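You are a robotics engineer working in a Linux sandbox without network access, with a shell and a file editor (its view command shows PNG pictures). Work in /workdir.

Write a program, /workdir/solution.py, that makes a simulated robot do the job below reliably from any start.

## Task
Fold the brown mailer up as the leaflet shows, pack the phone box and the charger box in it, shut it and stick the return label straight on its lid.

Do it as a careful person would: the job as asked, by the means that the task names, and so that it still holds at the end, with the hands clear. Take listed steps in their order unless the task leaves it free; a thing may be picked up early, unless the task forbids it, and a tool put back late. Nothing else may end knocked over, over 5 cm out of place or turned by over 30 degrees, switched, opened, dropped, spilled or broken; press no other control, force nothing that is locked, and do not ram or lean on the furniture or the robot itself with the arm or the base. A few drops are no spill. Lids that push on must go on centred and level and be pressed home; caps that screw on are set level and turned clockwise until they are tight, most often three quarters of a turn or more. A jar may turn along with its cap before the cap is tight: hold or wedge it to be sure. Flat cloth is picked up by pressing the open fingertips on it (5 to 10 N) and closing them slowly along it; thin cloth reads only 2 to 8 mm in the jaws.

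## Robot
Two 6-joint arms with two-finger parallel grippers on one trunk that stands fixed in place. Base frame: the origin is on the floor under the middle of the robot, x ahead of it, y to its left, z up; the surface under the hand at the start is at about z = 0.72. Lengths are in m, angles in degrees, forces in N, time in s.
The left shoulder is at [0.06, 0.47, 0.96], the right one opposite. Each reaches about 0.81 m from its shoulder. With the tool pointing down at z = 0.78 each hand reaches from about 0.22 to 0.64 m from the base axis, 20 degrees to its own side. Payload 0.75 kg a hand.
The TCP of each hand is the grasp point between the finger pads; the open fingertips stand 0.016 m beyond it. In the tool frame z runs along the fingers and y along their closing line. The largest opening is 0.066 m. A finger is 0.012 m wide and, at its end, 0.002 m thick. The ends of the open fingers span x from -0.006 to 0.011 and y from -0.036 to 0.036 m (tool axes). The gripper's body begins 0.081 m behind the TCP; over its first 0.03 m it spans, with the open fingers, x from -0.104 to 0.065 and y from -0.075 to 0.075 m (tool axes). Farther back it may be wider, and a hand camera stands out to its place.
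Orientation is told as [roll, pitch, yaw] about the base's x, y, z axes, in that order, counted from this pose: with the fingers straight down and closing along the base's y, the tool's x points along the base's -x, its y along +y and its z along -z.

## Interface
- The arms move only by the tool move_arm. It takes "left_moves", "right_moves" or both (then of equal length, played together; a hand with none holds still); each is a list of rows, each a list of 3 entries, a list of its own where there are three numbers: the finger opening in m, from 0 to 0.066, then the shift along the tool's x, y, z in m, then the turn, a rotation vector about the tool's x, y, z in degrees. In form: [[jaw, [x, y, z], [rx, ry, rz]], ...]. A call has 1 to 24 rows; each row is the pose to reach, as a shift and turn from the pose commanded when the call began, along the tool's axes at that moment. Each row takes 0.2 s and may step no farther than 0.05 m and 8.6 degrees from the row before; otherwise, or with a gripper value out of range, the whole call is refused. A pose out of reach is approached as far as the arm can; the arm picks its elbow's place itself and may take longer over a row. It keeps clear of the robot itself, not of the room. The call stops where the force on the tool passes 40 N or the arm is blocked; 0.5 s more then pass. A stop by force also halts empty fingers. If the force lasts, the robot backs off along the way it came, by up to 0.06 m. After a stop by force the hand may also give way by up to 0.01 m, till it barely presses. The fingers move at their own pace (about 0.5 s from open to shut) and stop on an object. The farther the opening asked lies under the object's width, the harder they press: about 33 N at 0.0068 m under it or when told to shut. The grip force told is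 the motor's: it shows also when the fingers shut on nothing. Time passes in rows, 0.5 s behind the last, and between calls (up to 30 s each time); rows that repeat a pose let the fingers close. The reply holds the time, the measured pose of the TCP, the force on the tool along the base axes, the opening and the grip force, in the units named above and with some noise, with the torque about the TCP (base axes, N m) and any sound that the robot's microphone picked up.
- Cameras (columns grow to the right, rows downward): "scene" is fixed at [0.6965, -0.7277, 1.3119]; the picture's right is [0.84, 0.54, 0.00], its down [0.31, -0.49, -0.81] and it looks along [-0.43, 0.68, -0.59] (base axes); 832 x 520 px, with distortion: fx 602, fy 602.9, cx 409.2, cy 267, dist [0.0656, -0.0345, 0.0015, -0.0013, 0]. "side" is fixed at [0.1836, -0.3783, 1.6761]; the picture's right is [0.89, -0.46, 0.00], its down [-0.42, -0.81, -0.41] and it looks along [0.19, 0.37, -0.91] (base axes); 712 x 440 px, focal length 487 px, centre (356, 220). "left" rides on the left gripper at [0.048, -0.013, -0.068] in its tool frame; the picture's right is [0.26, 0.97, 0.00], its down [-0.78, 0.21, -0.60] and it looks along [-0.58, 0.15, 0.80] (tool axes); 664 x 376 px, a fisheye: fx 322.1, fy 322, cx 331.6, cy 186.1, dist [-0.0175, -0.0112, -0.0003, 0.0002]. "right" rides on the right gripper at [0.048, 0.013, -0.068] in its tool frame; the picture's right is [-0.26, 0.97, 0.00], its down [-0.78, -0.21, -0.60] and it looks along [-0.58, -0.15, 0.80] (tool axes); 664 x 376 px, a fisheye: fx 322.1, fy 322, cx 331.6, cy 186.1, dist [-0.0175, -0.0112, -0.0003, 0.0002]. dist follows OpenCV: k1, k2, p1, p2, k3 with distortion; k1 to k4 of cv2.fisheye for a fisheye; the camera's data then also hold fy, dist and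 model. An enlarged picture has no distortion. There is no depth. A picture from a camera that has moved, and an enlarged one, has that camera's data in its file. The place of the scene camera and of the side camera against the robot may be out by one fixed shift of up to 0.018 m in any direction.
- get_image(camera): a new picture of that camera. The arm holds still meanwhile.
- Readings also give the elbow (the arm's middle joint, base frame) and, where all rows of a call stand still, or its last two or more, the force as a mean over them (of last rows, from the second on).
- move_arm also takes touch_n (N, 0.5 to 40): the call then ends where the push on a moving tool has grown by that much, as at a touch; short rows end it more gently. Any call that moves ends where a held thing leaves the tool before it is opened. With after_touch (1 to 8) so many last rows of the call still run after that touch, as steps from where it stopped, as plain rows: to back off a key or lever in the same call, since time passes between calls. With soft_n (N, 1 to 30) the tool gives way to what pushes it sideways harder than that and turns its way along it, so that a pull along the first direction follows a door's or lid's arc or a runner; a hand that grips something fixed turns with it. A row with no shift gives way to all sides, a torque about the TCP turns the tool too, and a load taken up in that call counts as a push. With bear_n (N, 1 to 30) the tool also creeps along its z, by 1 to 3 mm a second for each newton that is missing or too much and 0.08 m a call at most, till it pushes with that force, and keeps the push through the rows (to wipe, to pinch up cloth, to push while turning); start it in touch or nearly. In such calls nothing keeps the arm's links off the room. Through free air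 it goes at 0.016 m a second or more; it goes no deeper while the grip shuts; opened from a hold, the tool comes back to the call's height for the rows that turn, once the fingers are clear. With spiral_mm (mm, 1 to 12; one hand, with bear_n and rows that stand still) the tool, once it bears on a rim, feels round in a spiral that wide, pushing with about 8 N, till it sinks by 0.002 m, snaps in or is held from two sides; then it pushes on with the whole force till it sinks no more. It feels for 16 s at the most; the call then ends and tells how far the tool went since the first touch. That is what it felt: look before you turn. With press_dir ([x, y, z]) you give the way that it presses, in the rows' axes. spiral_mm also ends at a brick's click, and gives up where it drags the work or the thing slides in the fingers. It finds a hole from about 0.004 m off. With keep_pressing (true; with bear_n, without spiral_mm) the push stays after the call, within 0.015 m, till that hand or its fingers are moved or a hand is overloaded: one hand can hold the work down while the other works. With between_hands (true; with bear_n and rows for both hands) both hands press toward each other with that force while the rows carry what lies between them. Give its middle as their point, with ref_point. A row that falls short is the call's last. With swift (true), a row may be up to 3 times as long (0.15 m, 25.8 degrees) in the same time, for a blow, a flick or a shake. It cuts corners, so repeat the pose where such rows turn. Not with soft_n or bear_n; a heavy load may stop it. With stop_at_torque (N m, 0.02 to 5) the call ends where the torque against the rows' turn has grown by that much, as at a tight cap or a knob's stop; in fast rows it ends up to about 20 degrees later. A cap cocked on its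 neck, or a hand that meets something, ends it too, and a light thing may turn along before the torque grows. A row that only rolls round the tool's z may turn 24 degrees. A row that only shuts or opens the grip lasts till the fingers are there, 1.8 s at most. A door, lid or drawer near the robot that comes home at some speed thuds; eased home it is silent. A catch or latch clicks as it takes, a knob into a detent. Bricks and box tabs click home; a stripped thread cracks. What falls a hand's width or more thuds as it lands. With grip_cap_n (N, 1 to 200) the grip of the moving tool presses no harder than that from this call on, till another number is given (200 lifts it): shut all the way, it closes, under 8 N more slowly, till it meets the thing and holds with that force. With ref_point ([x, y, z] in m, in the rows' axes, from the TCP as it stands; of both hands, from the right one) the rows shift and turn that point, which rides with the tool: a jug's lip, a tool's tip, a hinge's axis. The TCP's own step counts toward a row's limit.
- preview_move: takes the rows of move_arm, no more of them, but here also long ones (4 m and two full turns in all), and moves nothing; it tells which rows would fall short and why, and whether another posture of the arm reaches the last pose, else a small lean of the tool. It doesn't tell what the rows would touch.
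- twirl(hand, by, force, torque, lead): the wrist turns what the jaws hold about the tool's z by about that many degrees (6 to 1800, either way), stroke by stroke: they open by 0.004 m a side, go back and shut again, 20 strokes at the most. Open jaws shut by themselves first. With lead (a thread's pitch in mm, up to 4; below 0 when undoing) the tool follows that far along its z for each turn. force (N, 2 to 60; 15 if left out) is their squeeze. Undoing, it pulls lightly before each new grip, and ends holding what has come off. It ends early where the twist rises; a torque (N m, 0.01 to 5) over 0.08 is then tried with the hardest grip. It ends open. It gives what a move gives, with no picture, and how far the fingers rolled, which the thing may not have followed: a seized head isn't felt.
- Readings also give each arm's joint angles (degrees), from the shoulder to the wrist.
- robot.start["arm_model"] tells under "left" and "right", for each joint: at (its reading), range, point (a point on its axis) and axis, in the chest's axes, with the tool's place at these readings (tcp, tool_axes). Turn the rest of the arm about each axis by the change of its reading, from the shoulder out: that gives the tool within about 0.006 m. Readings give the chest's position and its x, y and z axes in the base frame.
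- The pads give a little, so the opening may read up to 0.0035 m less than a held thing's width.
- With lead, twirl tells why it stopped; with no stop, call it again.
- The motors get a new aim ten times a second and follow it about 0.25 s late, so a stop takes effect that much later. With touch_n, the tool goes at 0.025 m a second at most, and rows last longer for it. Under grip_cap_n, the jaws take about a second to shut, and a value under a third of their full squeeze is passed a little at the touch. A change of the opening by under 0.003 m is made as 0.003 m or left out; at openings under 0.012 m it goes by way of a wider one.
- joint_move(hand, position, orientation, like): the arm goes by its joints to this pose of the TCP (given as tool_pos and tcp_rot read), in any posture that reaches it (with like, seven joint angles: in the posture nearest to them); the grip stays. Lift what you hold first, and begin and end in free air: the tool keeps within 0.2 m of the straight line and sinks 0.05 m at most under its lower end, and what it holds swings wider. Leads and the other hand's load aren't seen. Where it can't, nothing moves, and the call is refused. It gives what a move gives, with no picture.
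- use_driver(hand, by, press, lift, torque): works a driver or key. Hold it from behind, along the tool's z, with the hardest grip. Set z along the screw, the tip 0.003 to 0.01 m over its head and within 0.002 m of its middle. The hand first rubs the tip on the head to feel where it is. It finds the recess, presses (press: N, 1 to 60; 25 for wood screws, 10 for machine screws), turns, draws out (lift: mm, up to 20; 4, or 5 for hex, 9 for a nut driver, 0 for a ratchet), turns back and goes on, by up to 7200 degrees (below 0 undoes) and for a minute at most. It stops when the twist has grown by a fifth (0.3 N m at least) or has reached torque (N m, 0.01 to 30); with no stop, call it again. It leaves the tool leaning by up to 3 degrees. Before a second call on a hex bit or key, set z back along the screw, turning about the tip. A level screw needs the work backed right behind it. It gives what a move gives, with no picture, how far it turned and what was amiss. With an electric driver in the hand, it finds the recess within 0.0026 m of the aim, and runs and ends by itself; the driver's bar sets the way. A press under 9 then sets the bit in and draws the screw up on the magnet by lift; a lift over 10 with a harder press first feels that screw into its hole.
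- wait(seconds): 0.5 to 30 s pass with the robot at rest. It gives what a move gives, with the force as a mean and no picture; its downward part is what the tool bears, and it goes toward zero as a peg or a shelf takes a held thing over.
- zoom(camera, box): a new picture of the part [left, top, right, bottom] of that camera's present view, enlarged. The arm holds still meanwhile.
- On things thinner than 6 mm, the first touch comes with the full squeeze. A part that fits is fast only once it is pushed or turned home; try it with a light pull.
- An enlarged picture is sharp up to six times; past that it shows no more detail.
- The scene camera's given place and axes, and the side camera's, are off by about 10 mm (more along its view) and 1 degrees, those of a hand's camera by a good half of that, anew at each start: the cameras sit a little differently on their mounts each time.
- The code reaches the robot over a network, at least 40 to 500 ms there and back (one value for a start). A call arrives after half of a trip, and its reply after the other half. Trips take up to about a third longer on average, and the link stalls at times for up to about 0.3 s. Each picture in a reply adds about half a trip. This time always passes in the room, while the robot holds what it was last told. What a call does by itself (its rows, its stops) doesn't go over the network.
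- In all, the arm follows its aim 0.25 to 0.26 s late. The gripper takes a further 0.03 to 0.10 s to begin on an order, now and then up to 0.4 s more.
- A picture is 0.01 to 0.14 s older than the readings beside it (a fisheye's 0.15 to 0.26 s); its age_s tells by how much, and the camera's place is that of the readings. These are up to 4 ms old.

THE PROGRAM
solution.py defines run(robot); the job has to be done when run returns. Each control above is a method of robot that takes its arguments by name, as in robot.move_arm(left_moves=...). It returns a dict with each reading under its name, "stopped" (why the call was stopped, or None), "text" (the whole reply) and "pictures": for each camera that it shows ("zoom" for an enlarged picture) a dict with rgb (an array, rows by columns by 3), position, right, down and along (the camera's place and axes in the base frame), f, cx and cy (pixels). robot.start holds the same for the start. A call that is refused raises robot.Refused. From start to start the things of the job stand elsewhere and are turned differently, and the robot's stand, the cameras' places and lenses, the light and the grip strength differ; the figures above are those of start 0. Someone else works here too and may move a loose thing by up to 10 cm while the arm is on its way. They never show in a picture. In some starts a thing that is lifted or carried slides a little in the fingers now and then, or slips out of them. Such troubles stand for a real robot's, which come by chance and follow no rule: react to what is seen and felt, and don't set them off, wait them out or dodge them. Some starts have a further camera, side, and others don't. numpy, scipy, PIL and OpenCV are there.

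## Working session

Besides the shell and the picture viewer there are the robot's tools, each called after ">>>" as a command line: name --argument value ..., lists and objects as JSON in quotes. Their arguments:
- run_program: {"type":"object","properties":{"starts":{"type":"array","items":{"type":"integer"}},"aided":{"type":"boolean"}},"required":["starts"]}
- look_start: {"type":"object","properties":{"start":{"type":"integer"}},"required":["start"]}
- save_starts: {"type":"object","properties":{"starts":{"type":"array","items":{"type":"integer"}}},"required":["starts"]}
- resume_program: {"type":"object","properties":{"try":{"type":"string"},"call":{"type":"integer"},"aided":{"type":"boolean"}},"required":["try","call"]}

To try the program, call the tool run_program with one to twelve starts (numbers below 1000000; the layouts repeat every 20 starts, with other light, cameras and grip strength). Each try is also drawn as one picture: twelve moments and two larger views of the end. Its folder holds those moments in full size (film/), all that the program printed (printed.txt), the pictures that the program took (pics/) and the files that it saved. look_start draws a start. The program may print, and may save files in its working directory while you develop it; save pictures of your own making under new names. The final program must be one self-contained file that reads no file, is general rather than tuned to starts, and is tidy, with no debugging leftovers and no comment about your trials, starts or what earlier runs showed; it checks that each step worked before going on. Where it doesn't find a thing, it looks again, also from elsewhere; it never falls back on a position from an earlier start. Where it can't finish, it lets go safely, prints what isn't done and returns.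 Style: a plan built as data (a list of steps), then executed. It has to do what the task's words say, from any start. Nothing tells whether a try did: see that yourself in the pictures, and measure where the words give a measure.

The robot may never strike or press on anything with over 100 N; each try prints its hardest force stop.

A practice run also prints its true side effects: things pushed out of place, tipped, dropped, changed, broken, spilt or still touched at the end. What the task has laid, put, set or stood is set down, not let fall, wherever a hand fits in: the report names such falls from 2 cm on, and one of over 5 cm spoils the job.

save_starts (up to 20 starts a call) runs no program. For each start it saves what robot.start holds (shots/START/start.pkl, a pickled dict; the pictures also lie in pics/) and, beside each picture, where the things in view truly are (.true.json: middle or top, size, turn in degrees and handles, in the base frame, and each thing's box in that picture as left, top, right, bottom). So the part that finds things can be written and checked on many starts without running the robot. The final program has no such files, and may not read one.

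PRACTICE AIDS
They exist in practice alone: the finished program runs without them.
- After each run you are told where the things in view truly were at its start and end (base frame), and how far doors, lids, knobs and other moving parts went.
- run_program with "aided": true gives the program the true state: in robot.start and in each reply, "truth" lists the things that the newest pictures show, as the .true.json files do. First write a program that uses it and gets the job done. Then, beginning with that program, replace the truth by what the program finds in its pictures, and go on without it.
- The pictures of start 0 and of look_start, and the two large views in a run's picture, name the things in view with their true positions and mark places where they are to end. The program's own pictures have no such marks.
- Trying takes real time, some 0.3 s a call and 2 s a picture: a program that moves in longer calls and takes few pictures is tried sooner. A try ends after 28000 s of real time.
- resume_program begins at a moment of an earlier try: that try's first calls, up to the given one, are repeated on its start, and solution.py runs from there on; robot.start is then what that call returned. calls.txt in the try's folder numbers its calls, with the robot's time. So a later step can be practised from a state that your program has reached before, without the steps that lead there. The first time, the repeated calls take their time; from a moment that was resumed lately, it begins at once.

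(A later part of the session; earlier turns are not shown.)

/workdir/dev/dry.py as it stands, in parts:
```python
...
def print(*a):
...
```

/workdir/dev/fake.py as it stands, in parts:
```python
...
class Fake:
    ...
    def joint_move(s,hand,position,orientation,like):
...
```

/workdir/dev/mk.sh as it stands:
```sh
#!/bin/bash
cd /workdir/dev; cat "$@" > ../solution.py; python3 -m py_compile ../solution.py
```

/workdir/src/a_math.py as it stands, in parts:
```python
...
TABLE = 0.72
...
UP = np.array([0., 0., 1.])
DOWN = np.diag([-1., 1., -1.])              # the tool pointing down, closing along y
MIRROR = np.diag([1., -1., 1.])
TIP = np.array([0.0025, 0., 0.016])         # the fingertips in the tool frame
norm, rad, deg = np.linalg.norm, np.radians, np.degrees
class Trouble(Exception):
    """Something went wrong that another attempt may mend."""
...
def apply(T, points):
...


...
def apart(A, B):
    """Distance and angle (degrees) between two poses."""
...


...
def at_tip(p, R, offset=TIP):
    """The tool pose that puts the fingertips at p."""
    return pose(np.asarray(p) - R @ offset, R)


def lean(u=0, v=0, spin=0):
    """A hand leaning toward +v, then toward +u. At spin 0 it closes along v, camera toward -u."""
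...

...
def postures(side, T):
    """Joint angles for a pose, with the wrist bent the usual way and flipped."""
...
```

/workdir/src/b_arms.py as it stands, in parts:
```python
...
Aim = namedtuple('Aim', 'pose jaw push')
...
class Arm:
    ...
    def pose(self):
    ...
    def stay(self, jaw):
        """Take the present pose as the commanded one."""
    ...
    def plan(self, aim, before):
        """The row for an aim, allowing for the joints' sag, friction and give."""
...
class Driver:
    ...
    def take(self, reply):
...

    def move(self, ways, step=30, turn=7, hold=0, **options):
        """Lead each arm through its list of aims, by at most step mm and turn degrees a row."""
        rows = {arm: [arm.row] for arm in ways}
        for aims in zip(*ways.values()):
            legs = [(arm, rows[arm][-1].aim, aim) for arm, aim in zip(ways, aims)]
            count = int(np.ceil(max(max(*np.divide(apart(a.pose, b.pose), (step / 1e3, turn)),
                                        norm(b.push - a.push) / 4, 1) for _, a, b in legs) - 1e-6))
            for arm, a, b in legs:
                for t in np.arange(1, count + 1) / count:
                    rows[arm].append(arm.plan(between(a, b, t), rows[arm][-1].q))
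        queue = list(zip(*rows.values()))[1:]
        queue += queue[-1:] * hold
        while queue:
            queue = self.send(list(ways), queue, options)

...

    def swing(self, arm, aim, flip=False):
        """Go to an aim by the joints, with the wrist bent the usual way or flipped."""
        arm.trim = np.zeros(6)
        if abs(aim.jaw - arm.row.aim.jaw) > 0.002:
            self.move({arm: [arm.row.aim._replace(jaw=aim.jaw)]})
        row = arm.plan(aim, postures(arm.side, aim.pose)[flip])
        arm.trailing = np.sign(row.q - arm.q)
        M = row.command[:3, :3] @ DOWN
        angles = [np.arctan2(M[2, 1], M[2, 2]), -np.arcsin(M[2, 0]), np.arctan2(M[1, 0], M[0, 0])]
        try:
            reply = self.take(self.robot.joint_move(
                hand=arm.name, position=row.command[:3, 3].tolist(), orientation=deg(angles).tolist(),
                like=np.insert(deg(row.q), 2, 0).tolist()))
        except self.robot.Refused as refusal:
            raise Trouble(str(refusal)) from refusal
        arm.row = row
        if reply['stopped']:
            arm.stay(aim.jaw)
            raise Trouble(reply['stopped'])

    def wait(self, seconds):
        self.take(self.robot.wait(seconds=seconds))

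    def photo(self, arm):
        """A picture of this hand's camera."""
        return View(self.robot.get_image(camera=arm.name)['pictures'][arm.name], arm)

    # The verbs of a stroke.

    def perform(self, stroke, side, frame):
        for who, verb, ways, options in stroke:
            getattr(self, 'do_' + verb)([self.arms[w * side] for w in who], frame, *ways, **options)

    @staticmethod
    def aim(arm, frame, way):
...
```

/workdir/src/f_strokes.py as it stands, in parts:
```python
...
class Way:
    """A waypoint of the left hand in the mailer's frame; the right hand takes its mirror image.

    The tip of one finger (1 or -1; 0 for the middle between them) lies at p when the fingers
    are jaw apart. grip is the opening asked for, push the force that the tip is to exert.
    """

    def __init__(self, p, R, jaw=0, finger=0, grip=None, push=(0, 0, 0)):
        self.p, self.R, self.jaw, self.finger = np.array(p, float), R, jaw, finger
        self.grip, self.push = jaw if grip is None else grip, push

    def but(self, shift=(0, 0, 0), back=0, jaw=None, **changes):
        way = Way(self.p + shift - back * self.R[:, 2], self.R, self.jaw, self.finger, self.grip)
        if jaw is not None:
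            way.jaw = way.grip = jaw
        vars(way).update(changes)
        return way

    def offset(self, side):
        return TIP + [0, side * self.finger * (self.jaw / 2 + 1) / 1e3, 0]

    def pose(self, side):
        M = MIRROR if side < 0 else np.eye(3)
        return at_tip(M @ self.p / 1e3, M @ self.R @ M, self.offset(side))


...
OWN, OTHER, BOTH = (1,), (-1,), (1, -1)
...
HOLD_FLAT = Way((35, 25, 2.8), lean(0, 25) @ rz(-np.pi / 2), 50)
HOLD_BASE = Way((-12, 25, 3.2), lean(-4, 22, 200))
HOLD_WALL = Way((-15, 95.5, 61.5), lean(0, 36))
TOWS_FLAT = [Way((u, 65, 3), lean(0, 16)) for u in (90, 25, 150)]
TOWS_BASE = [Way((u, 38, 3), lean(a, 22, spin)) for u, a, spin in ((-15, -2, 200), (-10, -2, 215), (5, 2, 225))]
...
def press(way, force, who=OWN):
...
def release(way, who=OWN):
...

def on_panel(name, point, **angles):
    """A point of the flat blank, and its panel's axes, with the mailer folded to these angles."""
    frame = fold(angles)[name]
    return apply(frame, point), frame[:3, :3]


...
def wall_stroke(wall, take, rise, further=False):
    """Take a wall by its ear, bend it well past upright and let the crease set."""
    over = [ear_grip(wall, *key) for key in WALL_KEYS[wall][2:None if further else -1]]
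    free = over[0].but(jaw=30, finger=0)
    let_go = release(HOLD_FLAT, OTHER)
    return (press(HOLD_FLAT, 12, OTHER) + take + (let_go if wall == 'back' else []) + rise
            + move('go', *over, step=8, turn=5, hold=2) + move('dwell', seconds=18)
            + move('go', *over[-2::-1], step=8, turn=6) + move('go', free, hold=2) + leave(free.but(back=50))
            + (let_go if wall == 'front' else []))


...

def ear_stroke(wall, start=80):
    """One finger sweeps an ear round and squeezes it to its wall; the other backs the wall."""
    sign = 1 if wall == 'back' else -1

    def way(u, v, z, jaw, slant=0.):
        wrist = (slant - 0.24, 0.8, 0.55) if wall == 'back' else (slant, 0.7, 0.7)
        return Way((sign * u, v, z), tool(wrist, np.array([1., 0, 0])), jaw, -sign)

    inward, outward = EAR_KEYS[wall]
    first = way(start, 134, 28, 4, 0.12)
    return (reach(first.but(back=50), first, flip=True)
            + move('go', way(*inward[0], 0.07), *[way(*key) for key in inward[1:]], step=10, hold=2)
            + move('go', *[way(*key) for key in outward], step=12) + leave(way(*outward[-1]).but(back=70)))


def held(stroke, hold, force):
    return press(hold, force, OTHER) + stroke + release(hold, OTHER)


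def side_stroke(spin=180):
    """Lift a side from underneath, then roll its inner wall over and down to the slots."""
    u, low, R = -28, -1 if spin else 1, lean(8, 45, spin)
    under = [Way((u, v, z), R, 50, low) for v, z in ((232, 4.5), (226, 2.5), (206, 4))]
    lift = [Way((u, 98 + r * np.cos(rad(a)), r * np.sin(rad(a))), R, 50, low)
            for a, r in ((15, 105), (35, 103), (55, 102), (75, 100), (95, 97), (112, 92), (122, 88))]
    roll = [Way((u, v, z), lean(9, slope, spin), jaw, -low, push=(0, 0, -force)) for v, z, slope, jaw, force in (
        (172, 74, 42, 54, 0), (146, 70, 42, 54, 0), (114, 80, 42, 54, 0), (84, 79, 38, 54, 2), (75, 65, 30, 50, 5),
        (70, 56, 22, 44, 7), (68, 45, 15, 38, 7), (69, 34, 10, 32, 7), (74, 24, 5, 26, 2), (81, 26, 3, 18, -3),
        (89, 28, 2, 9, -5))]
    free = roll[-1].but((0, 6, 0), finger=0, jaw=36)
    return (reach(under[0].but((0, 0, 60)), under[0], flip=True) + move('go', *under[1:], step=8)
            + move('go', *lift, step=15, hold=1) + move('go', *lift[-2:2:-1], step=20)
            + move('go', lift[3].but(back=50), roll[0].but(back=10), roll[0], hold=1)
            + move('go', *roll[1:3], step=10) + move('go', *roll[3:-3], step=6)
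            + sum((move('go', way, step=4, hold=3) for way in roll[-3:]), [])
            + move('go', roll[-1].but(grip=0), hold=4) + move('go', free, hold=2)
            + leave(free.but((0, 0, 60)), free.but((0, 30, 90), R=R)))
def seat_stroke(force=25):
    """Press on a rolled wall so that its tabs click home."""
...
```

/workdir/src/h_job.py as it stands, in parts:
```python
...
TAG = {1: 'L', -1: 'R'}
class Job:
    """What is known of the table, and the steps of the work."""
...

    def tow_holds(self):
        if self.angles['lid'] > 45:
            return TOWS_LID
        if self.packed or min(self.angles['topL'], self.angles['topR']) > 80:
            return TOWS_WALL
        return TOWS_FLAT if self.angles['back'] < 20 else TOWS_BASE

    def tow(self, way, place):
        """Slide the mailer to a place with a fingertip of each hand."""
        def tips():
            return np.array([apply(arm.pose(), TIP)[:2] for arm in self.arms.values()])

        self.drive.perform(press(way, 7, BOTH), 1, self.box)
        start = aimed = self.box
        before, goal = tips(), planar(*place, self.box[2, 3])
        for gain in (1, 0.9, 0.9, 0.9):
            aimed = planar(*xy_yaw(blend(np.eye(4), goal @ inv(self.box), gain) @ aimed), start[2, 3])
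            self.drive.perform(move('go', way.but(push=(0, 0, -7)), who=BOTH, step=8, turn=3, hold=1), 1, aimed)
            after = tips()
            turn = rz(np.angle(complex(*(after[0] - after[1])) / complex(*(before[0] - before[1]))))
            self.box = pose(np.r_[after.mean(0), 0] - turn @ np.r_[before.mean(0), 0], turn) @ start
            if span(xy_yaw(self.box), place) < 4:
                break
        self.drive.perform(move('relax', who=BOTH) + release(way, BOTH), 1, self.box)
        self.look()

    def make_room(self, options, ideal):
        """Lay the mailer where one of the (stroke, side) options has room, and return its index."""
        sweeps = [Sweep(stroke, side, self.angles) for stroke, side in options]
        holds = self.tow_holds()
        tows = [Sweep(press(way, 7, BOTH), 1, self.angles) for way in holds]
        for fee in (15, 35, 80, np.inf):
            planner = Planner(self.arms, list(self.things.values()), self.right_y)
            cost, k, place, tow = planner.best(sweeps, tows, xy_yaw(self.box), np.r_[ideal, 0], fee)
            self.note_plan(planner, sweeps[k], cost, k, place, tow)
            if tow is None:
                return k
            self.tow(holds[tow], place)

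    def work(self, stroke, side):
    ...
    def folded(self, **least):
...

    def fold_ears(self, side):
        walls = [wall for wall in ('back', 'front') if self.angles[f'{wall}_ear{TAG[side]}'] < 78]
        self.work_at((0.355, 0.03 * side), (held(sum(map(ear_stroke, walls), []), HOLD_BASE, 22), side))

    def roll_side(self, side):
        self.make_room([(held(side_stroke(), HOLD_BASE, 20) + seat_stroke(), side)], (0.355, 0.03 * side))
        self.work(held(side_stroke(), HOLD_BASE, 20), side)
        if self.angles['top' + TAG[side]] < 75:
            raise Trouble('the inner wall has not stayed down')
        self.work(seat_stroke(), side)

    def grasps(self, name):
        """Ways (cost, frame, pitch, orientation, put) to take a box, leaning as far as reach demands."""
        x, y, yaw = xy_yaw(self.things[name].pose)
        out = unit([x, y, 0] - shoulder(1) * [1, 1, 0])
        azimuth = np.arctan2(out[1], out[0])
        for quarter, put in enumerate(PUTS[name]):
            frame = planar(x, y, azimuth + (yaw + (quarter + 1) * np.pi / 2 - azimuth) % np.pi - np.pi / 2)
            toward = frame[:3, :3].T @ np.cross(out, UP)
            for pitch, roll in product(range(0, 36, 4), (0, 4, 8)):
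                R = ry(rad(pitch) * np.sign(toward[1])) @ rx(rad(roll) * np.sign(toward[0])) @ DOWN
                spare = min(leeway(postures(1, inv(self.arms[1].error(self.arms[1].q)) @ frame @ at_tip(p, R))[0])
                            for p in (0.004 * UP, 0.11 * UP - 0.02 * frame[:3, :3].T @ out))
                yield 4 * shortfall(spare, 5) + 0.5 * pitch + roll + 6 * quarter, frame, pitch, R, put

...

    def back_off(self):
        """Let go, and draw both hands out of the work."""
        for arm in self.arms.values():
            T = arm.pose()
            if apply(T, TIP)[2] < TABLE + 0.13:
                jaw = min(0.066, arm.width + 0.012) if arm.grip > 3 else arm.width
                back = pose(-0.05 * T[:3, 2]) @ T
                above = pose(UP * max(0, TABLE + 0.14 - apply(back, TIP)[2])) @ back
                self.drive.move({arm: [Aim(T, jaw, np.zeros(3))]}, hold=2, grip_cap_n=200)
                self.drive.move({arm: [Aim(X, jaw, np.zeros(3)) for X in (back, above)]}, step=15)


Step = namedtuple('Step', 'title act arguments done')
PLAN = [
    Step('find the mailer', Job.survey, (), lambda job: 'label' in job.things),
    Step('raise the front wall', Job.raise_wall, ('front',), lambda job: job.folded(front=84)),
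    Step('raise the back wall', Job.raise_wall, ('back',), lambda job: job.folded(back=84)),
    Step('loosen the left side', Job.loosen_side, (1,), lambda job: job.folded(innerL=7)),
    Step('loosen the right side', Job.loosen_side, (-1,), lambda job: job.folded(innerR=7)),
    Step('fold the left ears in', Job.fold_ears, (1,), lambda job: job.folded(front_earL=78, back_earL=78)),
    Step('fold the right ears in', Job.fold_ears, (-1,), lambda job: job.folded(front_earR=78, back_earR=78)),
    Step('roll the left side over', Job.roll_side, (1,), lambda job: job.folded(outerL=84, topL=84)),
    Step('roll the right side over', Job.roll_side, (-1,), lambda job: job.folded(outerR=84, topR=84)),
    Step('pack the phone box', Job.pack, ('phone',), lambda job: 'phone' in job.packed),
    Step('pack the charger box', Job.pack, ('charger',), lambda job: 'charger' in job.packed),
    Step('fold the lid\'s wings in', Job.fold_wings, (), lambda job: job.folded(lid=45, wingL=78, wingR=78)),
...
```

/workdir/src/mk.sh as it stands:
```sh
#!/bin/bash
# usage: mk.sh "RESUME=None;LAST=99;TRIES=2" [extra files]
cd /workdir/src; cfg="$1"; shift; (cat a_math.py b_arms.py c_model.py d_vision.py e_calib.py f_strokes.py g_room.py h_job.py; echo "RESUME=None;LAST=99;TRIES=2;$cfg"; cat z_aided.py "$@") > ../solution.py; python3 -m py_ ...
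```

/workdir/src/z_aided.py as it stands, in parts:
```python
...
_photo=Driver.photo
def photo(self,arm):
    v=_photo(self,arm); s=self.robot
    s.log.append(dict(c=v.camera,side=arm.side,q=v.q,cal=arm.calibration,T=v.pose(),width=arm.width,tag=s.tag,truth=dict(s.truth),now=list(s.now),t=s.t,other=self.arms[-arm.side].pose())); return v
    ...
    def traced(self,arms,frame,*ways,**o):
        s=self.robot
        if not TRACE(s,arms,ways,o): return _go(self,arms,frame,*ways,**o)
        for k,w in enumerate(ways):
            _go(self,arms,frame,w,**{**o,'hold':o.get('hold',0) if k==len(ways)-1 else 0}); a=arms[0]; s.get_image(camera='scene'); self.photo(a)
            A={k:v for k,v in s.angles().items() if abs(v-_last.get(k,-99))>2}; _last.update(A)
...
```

```bash
cd /workdir/src; python3 - <<'E'
import re
def sub(f,a,b):
    s=open(f).read(); assert a in s,(f,a); open(f,'w').write(s.replace(a,b))
# ---- driver
s=open('b_arms.py').read()
i=s.index("    def swing("); j=s.index("    def photo(")
s=s[:i]+'''    def swing(self, arm, aim, flip=False):
        """Go to an aim by the joints, with the wrist bent the usual way or flipped."""
        arm.trim = np.zeros(6)
        if abs(aim.jaw - arm.row.aim.jaw) > 0.002:
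            self.move({arm: [arm.row.aim._replace(jaw=aim.jaw)]})
        if self.by_joints(arm, aim, flip):
            return
        aside = pose([0, 0.08 * arm.side, 0.07])
        self.move({arm: [arm.row.aim._replace(pose=aside @ arm.row.aim.pose)]})
        if not self.by_joints(arm, aim._replace(pose=aside @ aim.pose), flip):
            raise Trouble(f'the {arm.name} arm finds no way to a pose')
        self.move({arm: [aim]})

    def by_joints(self, arm, aim, flip):
        row = arm.plan(aim, postures(arm.side, aim.pose)[flip])
        trailing, M = np.sign(row.q - arm.q), row.command[:3, :3] @ DOWN
        angles = [np.arctan2(M[2, 1], M[2, 2]), -np.arcsin(M[2, 0]), np.arctan2(M[1, 0], M[0, 0])]
        try:
            reply = self.take(self.robot.joint_move(
                hand=arm.name, position=row.command[:3, 3].tolist(), orientation=deg(angles).tolist(),
                like=np.insert(deg(row.q), 2, 0).tolist()))
        except self.robot.Refused:
            return False
        arm.row, arm.trailing = row, trailing
        if reply['stopped']:
            arm.stay(aim.jaw)
            raise Trouble(reply['stopped'])
        return True

    def wait(self, seconds):
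        self.take(self.robot.wait(seconds=seconds))

'''+s[j:]
open('b_arms.py','w').write(s)
# ---- strokes
sub('f_strokes.py','''are jaw apart. grip is the opening asked for, push the force that the tip is to exert.
''','''are jaw apart. grip is the opening asked for, push the force that the tip is to exert, and
    skew a shift for the right hand alone.
''')
sub('f_strokes.py','''push=(0, 0, 0)):
        self.p, self.R, self.jaw, self.finger = np.array(p, float), R, jaw, finger
        self.grip, self.push = jaw if grip is None else grip, push''','''push=(0, 0, 0), skew=0):
        self.p, self.R, self.jaw, self.finger = np.array(p, float), R, jaw, finger
        self.grip, self.push, self.skew = jaw if grip is None else grip, push, skew''')
sub('f_strokes.py','self.R, self.jaw, self.finger, self.grip)','self.R, self.jaw, self.finger, self.grip, skew=self.skew)')
sub('f_strokes.py','''        M = MIRROR if side < 0 else np.eye(3)
        return at_tip(M @ self.p / 1e3,''','''        M, p = (MIRROR, self.p + self.skew) if side < 0 else (np.eye(3), self.p)
        return at_tip(M @ p / 1e3,''')
s=open('f_strokes.py').read()
i=s.index("TOWS_FLAT ="); j=s.index("def move(")
s=s[:i]+'\n\n'+s[j:]
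s=s.replace('''def on_panel(''','''def held(stroke, hold, force):
    """A stroke during which the other hand holds the mailer down."""
    return stroke[:1] + press(hold, force, OTHER) + stroke[1:] + release(hold, OTHER)


def tow_holds(angles):
    """Ways to set a fingertip of each hand on the mailer for towing, the best one first."""
    def point(tag, flat):
        if angles['top' + tag] > 60:
            return np.array([-15, 95.5, 61.5])
        return np.array([-10, flat if angles['outer' + tag] < 10 else 55, 3.])

    if angles['lid'] > 45:
        return [Way((-15, 70, 61), lean(0, 16))]
    if angles['back'] < 20:
        return [Way((u, 65, 3), lean(0, 16)) for u in (90, 25, 150)]
    return [Way(point('L', left), lean(-4, slope, 270), skew=point('R', right) - point('L', left))
            for left, right, slope in ((125, 125, 16), (125, 55, 16), (110, 110, 24), (55, 125, 16))]


def on_panel(''',1)
s=s.replace('''def held(stroke, hold, force):
    return press(hold, force, OTHER) + stroke + release(hold, OTHER)


''','')
s=s.replace("return (press(HOLD_FLAT, 12, OTHER) + take + (let_go","return (take[:1] + press(HOLD_FLAT, 12, OTHER) + take[1:] + (let_go")
s=s.replace("+ move('dwell', seconds=18)","+ 2 * move('dwell', seconds=20)")
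s=s.replace('''def ear_stroke(wall, start=80):
    """One finger sweeps an ear round and squeezes it to its wall; the other backs the wall."""
    sign = 1 if wall == 'back' else -1
''','''def ear_stroke(wall, angle, bend):
    """One finger sweeps an ear round and squeezes it to its wall; the other backs the wall."""
    sign = 1 if wall == 'back' else -1
    corner = on_panel(wall + '_earL', (sign * 100, 146.5, 0), **{wall: angle, wall + '_earL': min(bend, 0)})[0]
''')
s=s.replace("first = way(start, 134, 28, 4, 0.12)","first = way(max(abs(corner[0]), 58) + 23, 134, 28, 4, 0.16)")
open('f_strokes.py','w').write(s)
# ---- job
s=open('h_job.py').read()
i=s.index("    def tow_holds("); j=s.index("    def tow(self")
s=s[:i]+s[j:]
s=s.replace("holds = self.tow_holds()","holds = tow_holds(self.angles)")
s=s.replace("def make_room(self, options, ideal):","def make_room(self, options, ideal, fee=25):").replace("for fee in (15, 35, 80, np.inf):","for fee in (fee, fee + 25, fee + 70, np.inf):")
i=s.index("    def fold_ears("); j=s.index("    def grasps(")
s=s[:i]+'''    def fold_ears(self, side):
        def stroke():
            ears = {wall: self.angles[f'{wall}_ear{TAG[side]}'] for wall in ('back', 'front')}
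            return held(sum((ear_stroke(wall, self.angles[wall], bend) for wall, bend in ears.items() if bend < 78), []),
                        HOLD_BASE, 22)

        self.make_room([(stroke() + (side_stroke() + seat_stroke() if side < 0 else []), side)], (0.355, 0.03 * side))
        self.work(stroke(), side)

    def roll_side(self, side):
        roll, top = held(side_stroke(), HOLD_BASE, 20), 'top' + TAG[side]
        if self.angles[top] < 62:
            self.make_room([(roll + seat_stroke(), side)], (0.355, 0.03 * side), 25 if side > 0 else 70)
            self.work(roll, side)
        if self.angles[top] < 62:
            raise Trouble('the inner wall has not stayed down')
        self.work(seat_stroke(), side)

'''+s[j:]
i=s.index("    def back_off("); j=s.index("Step = namedtuple")
s=s[:i]+'''    def back_off(self):
        """Let go, and draw both hands out of the work."""
        for arm in sorted(self.arms.values(), key=lambda arm: norm(arm.row.aim.push)):
            for _ in range(3):
                T, arm.trim = arm.pose(), np.zeros(6)
                if apply(T, TIP)[2] > TABLE + 0.13:
                    break
                jaw = min(0.066, arm.width + 0.012) if arm.grip > 3 and arm.width > 0.001 else arm.width
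                back = pose(-0.05 * T[:3, 2]) @ T
                above = pose(UP * max(0, TABLE + 0.14 - apply(back, TIP)[2])) @ back
                try:
                    self.drive.move({arm: [Aim(pose(0.002 * UP) @ T, jaw, np.zeros(3))]}, hold=2, grip_cap_n=200)
                    self.drive.move({arm: [Aim(X, jaw, np.zeros(3)) for X in (back, above)]}, step=15)
                except Trouble as trouble:
                    print('while backing off:', trouble)


'''+s[j:]
s=s.replace('''    Step('roll the left side over', Job.roll_side, (1,), lambda job: job.folded(outerL=84, topL=84)),
    Step('roll the right side over', Job.roll_side, (-1,), lambda job: job.folded(outerR=84, topR=84)),
''','''    Step('roll the right side over', Job.roll_side, (-1,), lambda job: job.folded(outerR=84, topR=84)),
    Step('roll the left side over', Job.roll_side, (1,), lambda job: job.folded(outerL=84, topL=84)),
''')
open('h_job.py','w').write(s)
sub('z_aided.py',"a=arms[0]; s.get_image(camera='scene'); self.photo(a)","a=arms[0]; s.now={}; s.get_image(camera='scene'); self.photo(a)")
E
./mk.sh "TRIES=3"; cd ..; cat dev/fake.py; cat dev/dry.py | head -60
```

```text
"a perfect robot with a scripted mailer, to catch plain bugs and to see the plans"
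import sys,os,json,glob,time
src=open('/workdir/solution.py').read(); exec(src); os.chdir('/tmp')
class Refused(Exception): pass
class Fake:
    Refused=Refused
    def __init__(s): s.q={n:postures(g,pose([0.38,0.17*g,0.96],DOWN))[0] for n,g in SIDES.items()}; s.T={n:fk(g,s.q[n]) for n,g in SIDES.items()}; s.w={n:0.066 for n in SIDES}; s.t=0; s.start=s.wait(0); s.held=0.003
    def wait(s,seconds):
        s.t+=seconds; r=dict(time=s.t,text='',stopped=None)
        for n,g in SIDES.items():
            q=s.q[n]+sag(g,s.q[n]); T=fk(g,q); M=T[:3,:3]@DOWN
            r.update({n+'_tool_pos':T[:3,3],n+'_tcp_rot':deg([np.arctan2(M[2,1],M[2,2]),-np.arcsin(M[2,0]),np.arctan2(M[1,0],M[0,0])]),n+'_joint angles':np.insert(deg(q),2,0),n+'_gripper_width':s.w[n] or s.held,n+'_grasp_force':0})
        return r
    def move_arm(s,**kw):
        for n,g in SIDES.items():
            rows=kw.get(n+'_moves'); T0=s.T[n]
            for j,p,r in rows or[]:
                T=T0@pose(p,rot(rad(r))); d,a=apart(T,s.T[n]); assert d<0.05 and a<8.6 and len(rows)<=24
                s.T[n]=T; s.q[n]=ik(g,T,s.q[n]); s.w[n]=j; k=len(rows)
        return s.wait(0.2*k+0.8)
    def joint_move(s,hand,position,orientation,like):
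        a=rad(orientation); s.T[hand]=pose(position,rz(a[2])@ry(a[1])@rx(a[0])@DOWN); s.q[hand]=ik(SIDES[hand],s.T[hand],rad(like)[[0,1,3,4,5,6]]); return s.wait(3)
exec(open('/workdir/dev/p1.py').read().split('def layout(s):')[1].split('UPW=')[0].join(['def layout(s):','']))
EFFECT=[{},dict(front=88),dict(back=88),dict(innerL=14),dict(innerR=14),dict(front_earL=90,back_earL=90),dict(front_earR=90,back_earR=90),dict(outerL=90,topL=90,innerL=90),dict(outerR=90,topR=90,innerR=90),{},{},dict(lid=66,wingL=88,wingR=88),dict(lid=48,tuck=59),dict(lid=74,tuck=99),dict(lid=91,tuck=88),{}]
for L in eval(sys.argv[1]):
    f=Fake(); job=Job(f); p,job.things=layout(L); job.box=planar(*p); out=[]; t0=time.time()
    def note(self,planner,sweep,cost,k,place,tow):
        if tow is not None: out.append(f'T{tow}')
        else: out.append(f'[{cost:.0f}'+(f' o{k} {place[0]*1e3:.0f},{place[1]*1e3:.0f},{deg(place[2]):.0f} g{sweep.clearance(place[None],planner.things)[0]:.0f} m{sweep.margins(place[None],self.right_y).min():.0f} l{sweep.leeway(place,self.arms):.0f}]' if cost>25 else ']'))
    Job.note_plan=note; Job.look=lambda self:[self.lookout(g) for g in(1,-1)]; Job.find=lambda self,n:self.things[n]
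    def work(self,stroke,side):
        self.drive.perform(stroke,side,self.box); self.look(); self.angles.update(EFFECT[i]); self.angles.update({k:14 for k in PANELS if '_ear' in k and i<3 and k.startswith(step.arguments[0])})
    Job.work=work; Driver.do_feel=lambda *a,**k:0
    for i,step in list(enumerate(PLAN))[1:]:
        f.held=0.003; out.append(f'{i}:')
        try: step.act(job,*step.arguments)
        except Trouble as e: out.append(f'TROUBLE {e} {[(x.name,x.lineno) for x in traceback.extract_tb(e.__traceback__)][1:3]}'); job.angles.update(EFFECT[i])
    print('layout',L,f'sim {f.t:.0f} cpu {time.time()-t0:.0f}',' '.join(out).replace(': ',':'),flush=True)
"dry run of the steps with a perfect robot; reports what the hands would touch"
import sys
for f in('base','model','paths','steps'): exec(open(f+'.py').read())
src=open('chk.py').read(); exec(src[src.index('def slab'):src.index('def tool_T')])
def look(*a,**k): pass
def follow(b): pass
def stack():
    f=sys._getframe(1)
    while f: yield f.f_code.co_name,f.f_lineno; f=f.f_back
class Dry:
    def __init__(s,X=0.338,Y=0.05,yaw=0):
        s.B=pose([X,Y,TABLE],rz(rad(yaw))); s.ang={}; s.h={n:Hand(n) for n in SIDE}; s.way=None; s.seen={}; s.t=0
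        for n,h in s.h.items(): h.goal=pose([0.33,0.32*h.g+0.02,1.0],R0); h.qc=h.q=best_q0(h,h.goal); h.jaw=h.width=0.066; h.grip=0; h.bad=False; h.read=h.goal
    jmove=Bot.jmove
    class r: wait=lambda seconds:0
    def settle(s,*a,**k): pass
    def take(s,*a): pass
    def swing(s,n,T,flip): h=s.h[n]; h.qc=h.q=best_q(h,T,flip); h.goal=h.read=T; s.note('swing q',1e9)
    def note(s,k,d):
        if d>=6: return
        st=[f'{f}:{l}' for f,l in stack() if f not in('note','move','check','go','<module>','jmove')]
        k=('/'.join(st[::-1]),k); s.seen[k]=min(d,s.seen.get(k,1e9))
    def move(s,left=None,right=None,step=0.03,turn=7,hold=0,**kw):
        if isinstance(left,list) and isinstance(right,list) and len(left)>1:
            way=s.way; a0=dict(s.ang)
            for i in range(max(len(left),len(right))):
                if way: s.way=(way[0],way[1][i:i+1])
                s.move(left[min(i,len(left)-1)],right[min(i,len(right)-1)],step,turn); s.t-=0.8
                if way: s.ang.update({k.replace('L',t):a for k,a in way[1][i].ang.items() for t in'LR'})
            return
        for n,w in(('left',left),('right',right)):
            if w is None: continue
            h=s.h[n]; ang=dict(s.ang)
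            for i,x in enumerate(w if isinstance(w,list) else[w]):
                x=(x if isinstance(x,tuple) else(x,))+(None,); T=h.goal if x[0] is None else x[0]; j=h.jaw if x[1] is None else x[1]; a1=dict(ang)
                if s.way: a1.update({k.replace('L','LR'[h.g<0]):a for k,a in s.way[1][i].ang.items()}); j=s.way[1][i].jaw/1e3
                s.t+=0.2*np.ceil(max(norm(T[:3,3]-h.goal[:3,3])/step,deg(norm(logr(T[:3,:3].T@h.goal[:3,:3])))/turn,1))
                k=int(max(norm(T[:3,3]-h.goal[:3,3])/0.015,deg(norm(logr(T[:3,:3].T@h.goal[:3,:3])))/8))+1
                for t in np.arange(1,k+1)/k: s.check(h,blend(h.goal,T,t),h.jaw+t*(j-h.jaw),{m:ang.get(m,0)+t*(a1[m]-ang.get(m,0)) for m in a1})
                h.goal=h.read=T; h.jaw=h.width=j; ang=a1
        s.t+=0.8+0.2*hold
    def check(s,h,T,jaw,ang):
        free=any(f in('reach','leave','jmove') for f,l in stack())
        q,bad=ik(h.g,T,h.qc)
        if(bad>0 or abs(q[4])<0.15)and not h.bad: s.note(f'{h.name[0]} RANGE {deg(q).round(-1).astype(int)}',0)
        h.bad=bad>0 or abs(q[4])<0.15
        h.qc=h.q=q; F=frames(s.B,ang); o=s.h['left' if h.g<0 else 'right']; allp=[]
        for n,P in parts(jaw*1e3).items():
            P=P[::2]; Wd=app(T,P/1e3); allp.append(Wd[::4]); fin=n[0]=='f'
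            if not fin: s.note(f'{h.name[0]} {n}/table',(Wd[:,2].min()-TABLE)*1e3-12)
            s.note(f'{h.name[0]} {n}/PLATFORM',np.hypot(np.maximum(Wd[:,0]-0.178,0),np.maximum(Wd[:,2]-0.855,0)).min()*1e3)
            if fin and not free: continue
            for k in PANELS:
                L=app(inv(F[k]),Wd)*1e3; L=L[abs(L[:,2])<8]
                if len(L) and not(fin and abs(F[k][2,2])>0.99): s.note(f'{h.name[0]} {n}/{k}',poly_dist(L,PANELS[k][3]).min()+3*fin)
        from scipy.spatial import cKDTree
        d=cKDTree(np.vstack([app(o.goal,P[::6]/1e3) for P in parts(o.jaw*1e3).values()])).query(np.vstack(allp))[0].min()*1e3
        s.note(f'{h.name[0]} HANDS(-15)',d-15)
    def report(s):
        by={}
```

```bash
cd /workdir; sed -i 's/dict(outerL=90,topL=90,innerL=90),dict(outerR=90,topR=90,innerR=90)/dict(outerR=90,topR=90,innerR=90),dict(outerL=90,topL=90,innerL=90)/' dev/fake.py; (python3 dev/fake.py "range(0,20,2)" > /tmp/f0.txt 2>&1 &  python3 dev/fake.py "range(1,20,2)" > /tmp/f1.txt 2>&1; wait); cat /tmp/f0.txt /tmp/f1.txt | grep -v -E "^(grasp|label)" | cut -c1-420
```

```text
layout 0 sim 1156 cpu 9 1:T0 [6] 2:T0 [12] 3:T0 [0] 4:[12] 5:T0 [3] 6:[8] 7:[8] 8:[3] 9:[4] 10:[4] 11:[4] 12:[19] 13:14:15:T0 [0]
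layout 2 sim 1220 cpu 10 1:T0 [7] 2:T0 [12] 3:T0 [3] 4:[13] 5:T0 [19] 6:T0 [32 o0 321,118,3 g18 m7 l8] 7:[32 o0 321,118,3 g18 m7 l8] 8:T0 [2] 9:[3] 10:[3] 11:[3] 12:[3] 13:14:15:T0 [0]
layout 4 sim 1188 cpu 7 1:T0 [2] 2:T0 [16] 3:T0 [1] 4:[12] 5:T0 [3] 6:T0 [25] 7:[20] 8:[11] 9:[19] 10:[19] 11:[21] 12:[11] 13:14:15:T0 [0]
layout 6 sim 1217 cpu 7 1:T1 [3] 2:T1 [24] 3:T0 [3] 4:[19] 5:[3] 6:T2 [386 o0 335,158,-5 g-8 m4 l-3] 7:T0 [8] 8:T0 [6] 9:[6] 10:[6] 11:[5] 12:[18] 13:14:15:T0 [0]
layout 8 sim 1217 cpu 11 1:T0 [5] 2:T0 [10] 3:T0 [5] 4:[8] 5:T0 [5] 6:T0 [66 o0 430,80,-24 g13 m5 l0] 7:[49 o0 430,80,-24 g25 m5 l0] 8:[20] 9:T0 [0] 10:[0] 11:[2] 12:[0] 13:14:15:T0 [0]
layout 10 sim 1128 cpu 6 1:T0 [9] 2:[6] 3:[8] 4:T0 [2] 5:[9] 6:T0 [20] 7:[20] 8:[11] 9:[27 o0 336,98,-4 g99 m9 l3] 10:[27 o0 336,98,-4 g99 m9 l3] 11:[28 o0 336,98,-4 g99 m9 l3] 12:[11] 13:14:15:T0 [0]
layout 12 sim 1155 cpu 6 1:[12] 2:T0 [15] 3:T0 [1] 4:[12] 5:T0 [4] 6:[12] 7:[12] 8:T0 [1] 9:[1] 10:[1] 11:[2] 12:[1] 13:14:15:T0 [0]
layout 14 sim 1251 cpu 7 1:T0 [2] 2:T0 [7] 3:[10] 4:T0 [22] 5:T0 [4] 6:T0 T3 [66 o0 336,111,24 g12 m15 l1] 7:[66 o0 336,111,24 g12 m15 l1] 8:T3 [1] 9:[1] 10:[1] 11:[2] 12:[1] 13:14:15:T0 [20]
layout 16 sim 1092 cpu 7 1:T1 [3] 2:[2] 3:[3] 4:[12] 5:[4] 6:T0 [5] 7:[5] 8:[5] 9:[5] 10:[5] 11:[4] 12:[5] 13:14:15:T0 [0]
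layout 18 sim 1211 cpu 13 1:T1 [50 o0 324,-12,-3 g2 m5 l19] 2:[59 o2 324,-12,-3 g2 m11 l7] 3:T0 [33 o0 341,-30,-16 g12 m16 l17] 4:T0 [43 o0 367,-29,-9 g2 m12 l23] 5:T0 [50 o0 339,-40,-8 g2 m6 l11] 6:T0 T0 [46 o0 365,10,-8 g2 m16 l12] 7:[46 o0 365,10,-8 g2 m16 l12] 8:[43 o0 365,10,-8 g2 m49 l10] 9:[12] 10:[5] 11:[4] 12:[4] 13:14:15:T0 [0]
layout 1 sim 1220 cpu 42 1:T0 [12] 2:T0 [45 o0 305,38,-19 g2 m27 l9] 3:[48 o0 305,38,-19 g2 m29 l17] 4:T1 [7] 5:T0 [28 o0 339,-40,-13 g13 m7 l10] 6:T0 [40 o0 406,68,-17 g12 m13 l6] 7:[40 o0 406,68,-17 g12 m13 l6] 8:[30 o0 406,68,-17 g12 m74 l8] 9:T0 [0] 10:[0] 11:[1] 12:[0] 13:14:15:T0 [0]
layout 3 sim 1220 cpu 13 1:T0 [24] 2:T0 [12] 3:[14] 4:T0 [10] 5:[4] 6:T0 T0 [70 o0 356,140,-4 g2 m28 l6] 7:[70 o0 356,140,-4 g2 m28 l6] 8:T0 [2] 9:[8] 10:[8] 11:[10] 12:[2] 13:14:15:T0 [0]
layout 5 sim 1188 cpu 8 1:T0 [2] 2:T0 [7] 3:T0 [1] 4:[12] 5:T0 [6] 6:T0 [18] 7:[18] 8:[9] 9:[10] 10:[10] 11:[11] 12:[18] 13:14:15:T0 [0]
layout 7 sim 1123 cpu 7 1:T0 [11] 2:[11] 3:T0 [3] 4:[11] 5:[2] 6:T0 [31 o0 375,100,-12 g24 m5 l5] 7:[31 o0 375,100,-12 g29 m5 l5] 8:[12] 9:[22] 10:[22] 11:[24] 12:[11] 13:14:15:T0 [0]
layout 9 sim 1154 cpu 8 1:T0 [7] 2:T0 [5] 3:[8] 4:T0 [2] 5:[9] 6:T0 [8] 7:[8] 8:[3] 9:[4] 10:[4] 11:[3] 12:[4] 13:14:15:T0 [0]
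layout 11 sim 1122 cpu 6 1:T0 [1] 2:[16] 3:[4] 4:[26 o0 325,40,-3 g58 m2 l17] 5:[12] 6:T0 [24] 7:[24] 8:[16] 9:T0 [0] 10:[0] 11:[1] 12:[0] 13:14:15:T0 [0]
layout 13 sim 1116 cpu 9 1:T0 [8] 2:[22] 3:[5] 4:T0 [22] 5:T0 [6] 6:T2 T2 [107 o0 348,160,25 g19 m27 l-1] TROUBLE a pose is out of the right arm's reach [('fold_ears', 1243), ('work', 32)] 7:[107 o0 348,160,25 g19 m27 l-1] TROUBLE a pose is out of the right arm's reach [('roll_side', 1249), ('work', 32)] 8:T2 [1] 9:[1] 10:[1] 11:[2] 12:[1] 13:14:15:T0 [12]
layout 15 sim 1213 cpu 7 1:T0 [4] 2:T0 [10] 3:T0 [5] 4:[10] 5:T0 [6] 6:T0 [9] 7:[9] 8:[6] 9:T0 [0] 10:[0] 11:[1] 12:[0] 13:14:15:T0 [0]
layout 17 sim 1277 cpu 26 1:T0 [9] 2:T0 [61 o0 269,-20,-8 g2 m11 l5] 3:T1 [11] 4:[22] 5:T0 [35 o0 331,-51,-23 g15 m-0 l7] 6:T0 T0 T0 [222 o0 319,49,-1 g-8 m8 l12] 7:[52 o0 319,49,-1 g2 m9 l12] 8:T0 [9] 9:[10] 10:[10] 11:[9] 12:[9] 13:14:15:T0 [0]
layout 19 sim 1191 cpu 8 1:T0 [10] 2:T0 [45 o0 299,16,-13 g2 m31 l7] 3:T0 [2] 4:[11] 5:T0 [13] 6:T0 [20] 7:[20] 8:[11] 9:[22] 10:[22] 11:[23] 12:[11] 13:14:15:T0 [0]
```

```bash
cd /workdir/src; python3 - <<'E'
s=open('h_job.py').read()
s=s.replace("(side_stroke() + seat_stroke() if side < 0 else [])","(side_stroke() + seat_stroke() if side > 0 else [])").replace("25 if side > 0 else 70","70 if side > 0 else 25")
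L=s.split('\n'); 
def swap(a):
    i=[k for k,l in enumerate(L) if l.startswith("    Step('"+a)][0]; L[i],L[i+1]=L[i+1],L[i]
swap('fold the left ears'); swap('roll the right side')
open('h_job.py','w').write('\n'.join(L))
s=open('../dev/fake.py').read()
s=s.replace("dict(front_earL=90,back_earL=90),dict(front_earR=90,back_earR=90),dict(outerR=90,topR=90,innerR=90),dict(outerL=90,topL=90,innerL=90)","dict(front_earR=90,back_earR=90),dict(front_earL=90,back_earL=90),dict(outerL=90,topL=90,innerL=90),dict(outerR=90,topR=90,innerR=90)")
open('../dev/fake.py','w').write(s)
E
./mk.sh "TRIES=3"; cd /workdir; cat > dev/fk.sh <<'E'
#!/bin/bash
cd /workdir; python3 dev/fake.py "range(0,20,2)" > /tmp/f0.txt 2>&1 &  python3 dev/fake.py "range(1,20,2)" > /tmp/f1.txt 2>&1; wait
cat /tmp/f0.txt /tmp/f1.txt | grep -v -E "^(grasp|label)" | python3 -c "
import sys,re
for l in sorted(sys.stdin,key=lambda l:int(l.split()[1]) if l.startswith('layout') else 99):
    if not l.startswith('layout'): print(l.rstrip()); continue
    print(l.split()[1],'tows',len(re.findall(r'T\d',l)),' '.join(m for m in re.findall(r'\d+:(?:T\d )*\[\d+ o[^\]]*\]|TROUBLE[^\[]*',l) if m[0]=='T' or int(re.search(r'\[(\d+)',m)[1])>40))"
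E
chmod +x dev/fk.sh; dev/fk.sh
```

```text
0 tows 5 
1 tows 7 2:T0 [45 o0 305,38,-19 g2 m27 l9] 3:[48 o0 305,38,-19 g2 m29 l17] 6:T0 [46 o0 384,21,-16 g2 m33 l8]
2 tows 6 
3 tows 6 5:T0 [58 o0 390,160,2 g8 m77 l8]
4 tows 6 
5 tows 7 
6 tows 8 5:T0 T0 [376 o0 320,-51,-5 g2 m-12 l21]
7 tows 5 
8 tows 7 5:T3 [41 o0 331,80,23 g18 m11 l4]
9 tows 5 
10 tows 5 
11 tows 4 
12 tows 5 
13 tows 7 
14 tows 8 
15 tows 7 
16 tows 4 
17 tows 7 2:T0 [61 o0 269,-20,-8 g2 m11 l5] 6:T0 [53 o0 315,-39,1 g8 m2 l12]
18 tows 7 1:T1 [50 o0 324,-12,-3 g2 m5 l19] 2:[59 o2 324,-12,-3 g2 m11 l7] 4:T0 [43 o0 367,-29,-9 g2 m12 l23] 6:T0 [261 o0 350,-20,-12 g-10 m26 l10] 7:T3 [41 o0 356,40,-5 g2 m41 l10]
19 tows 6 2:T0 [45 o0 299,16,-13 g2 m31 l7]
```

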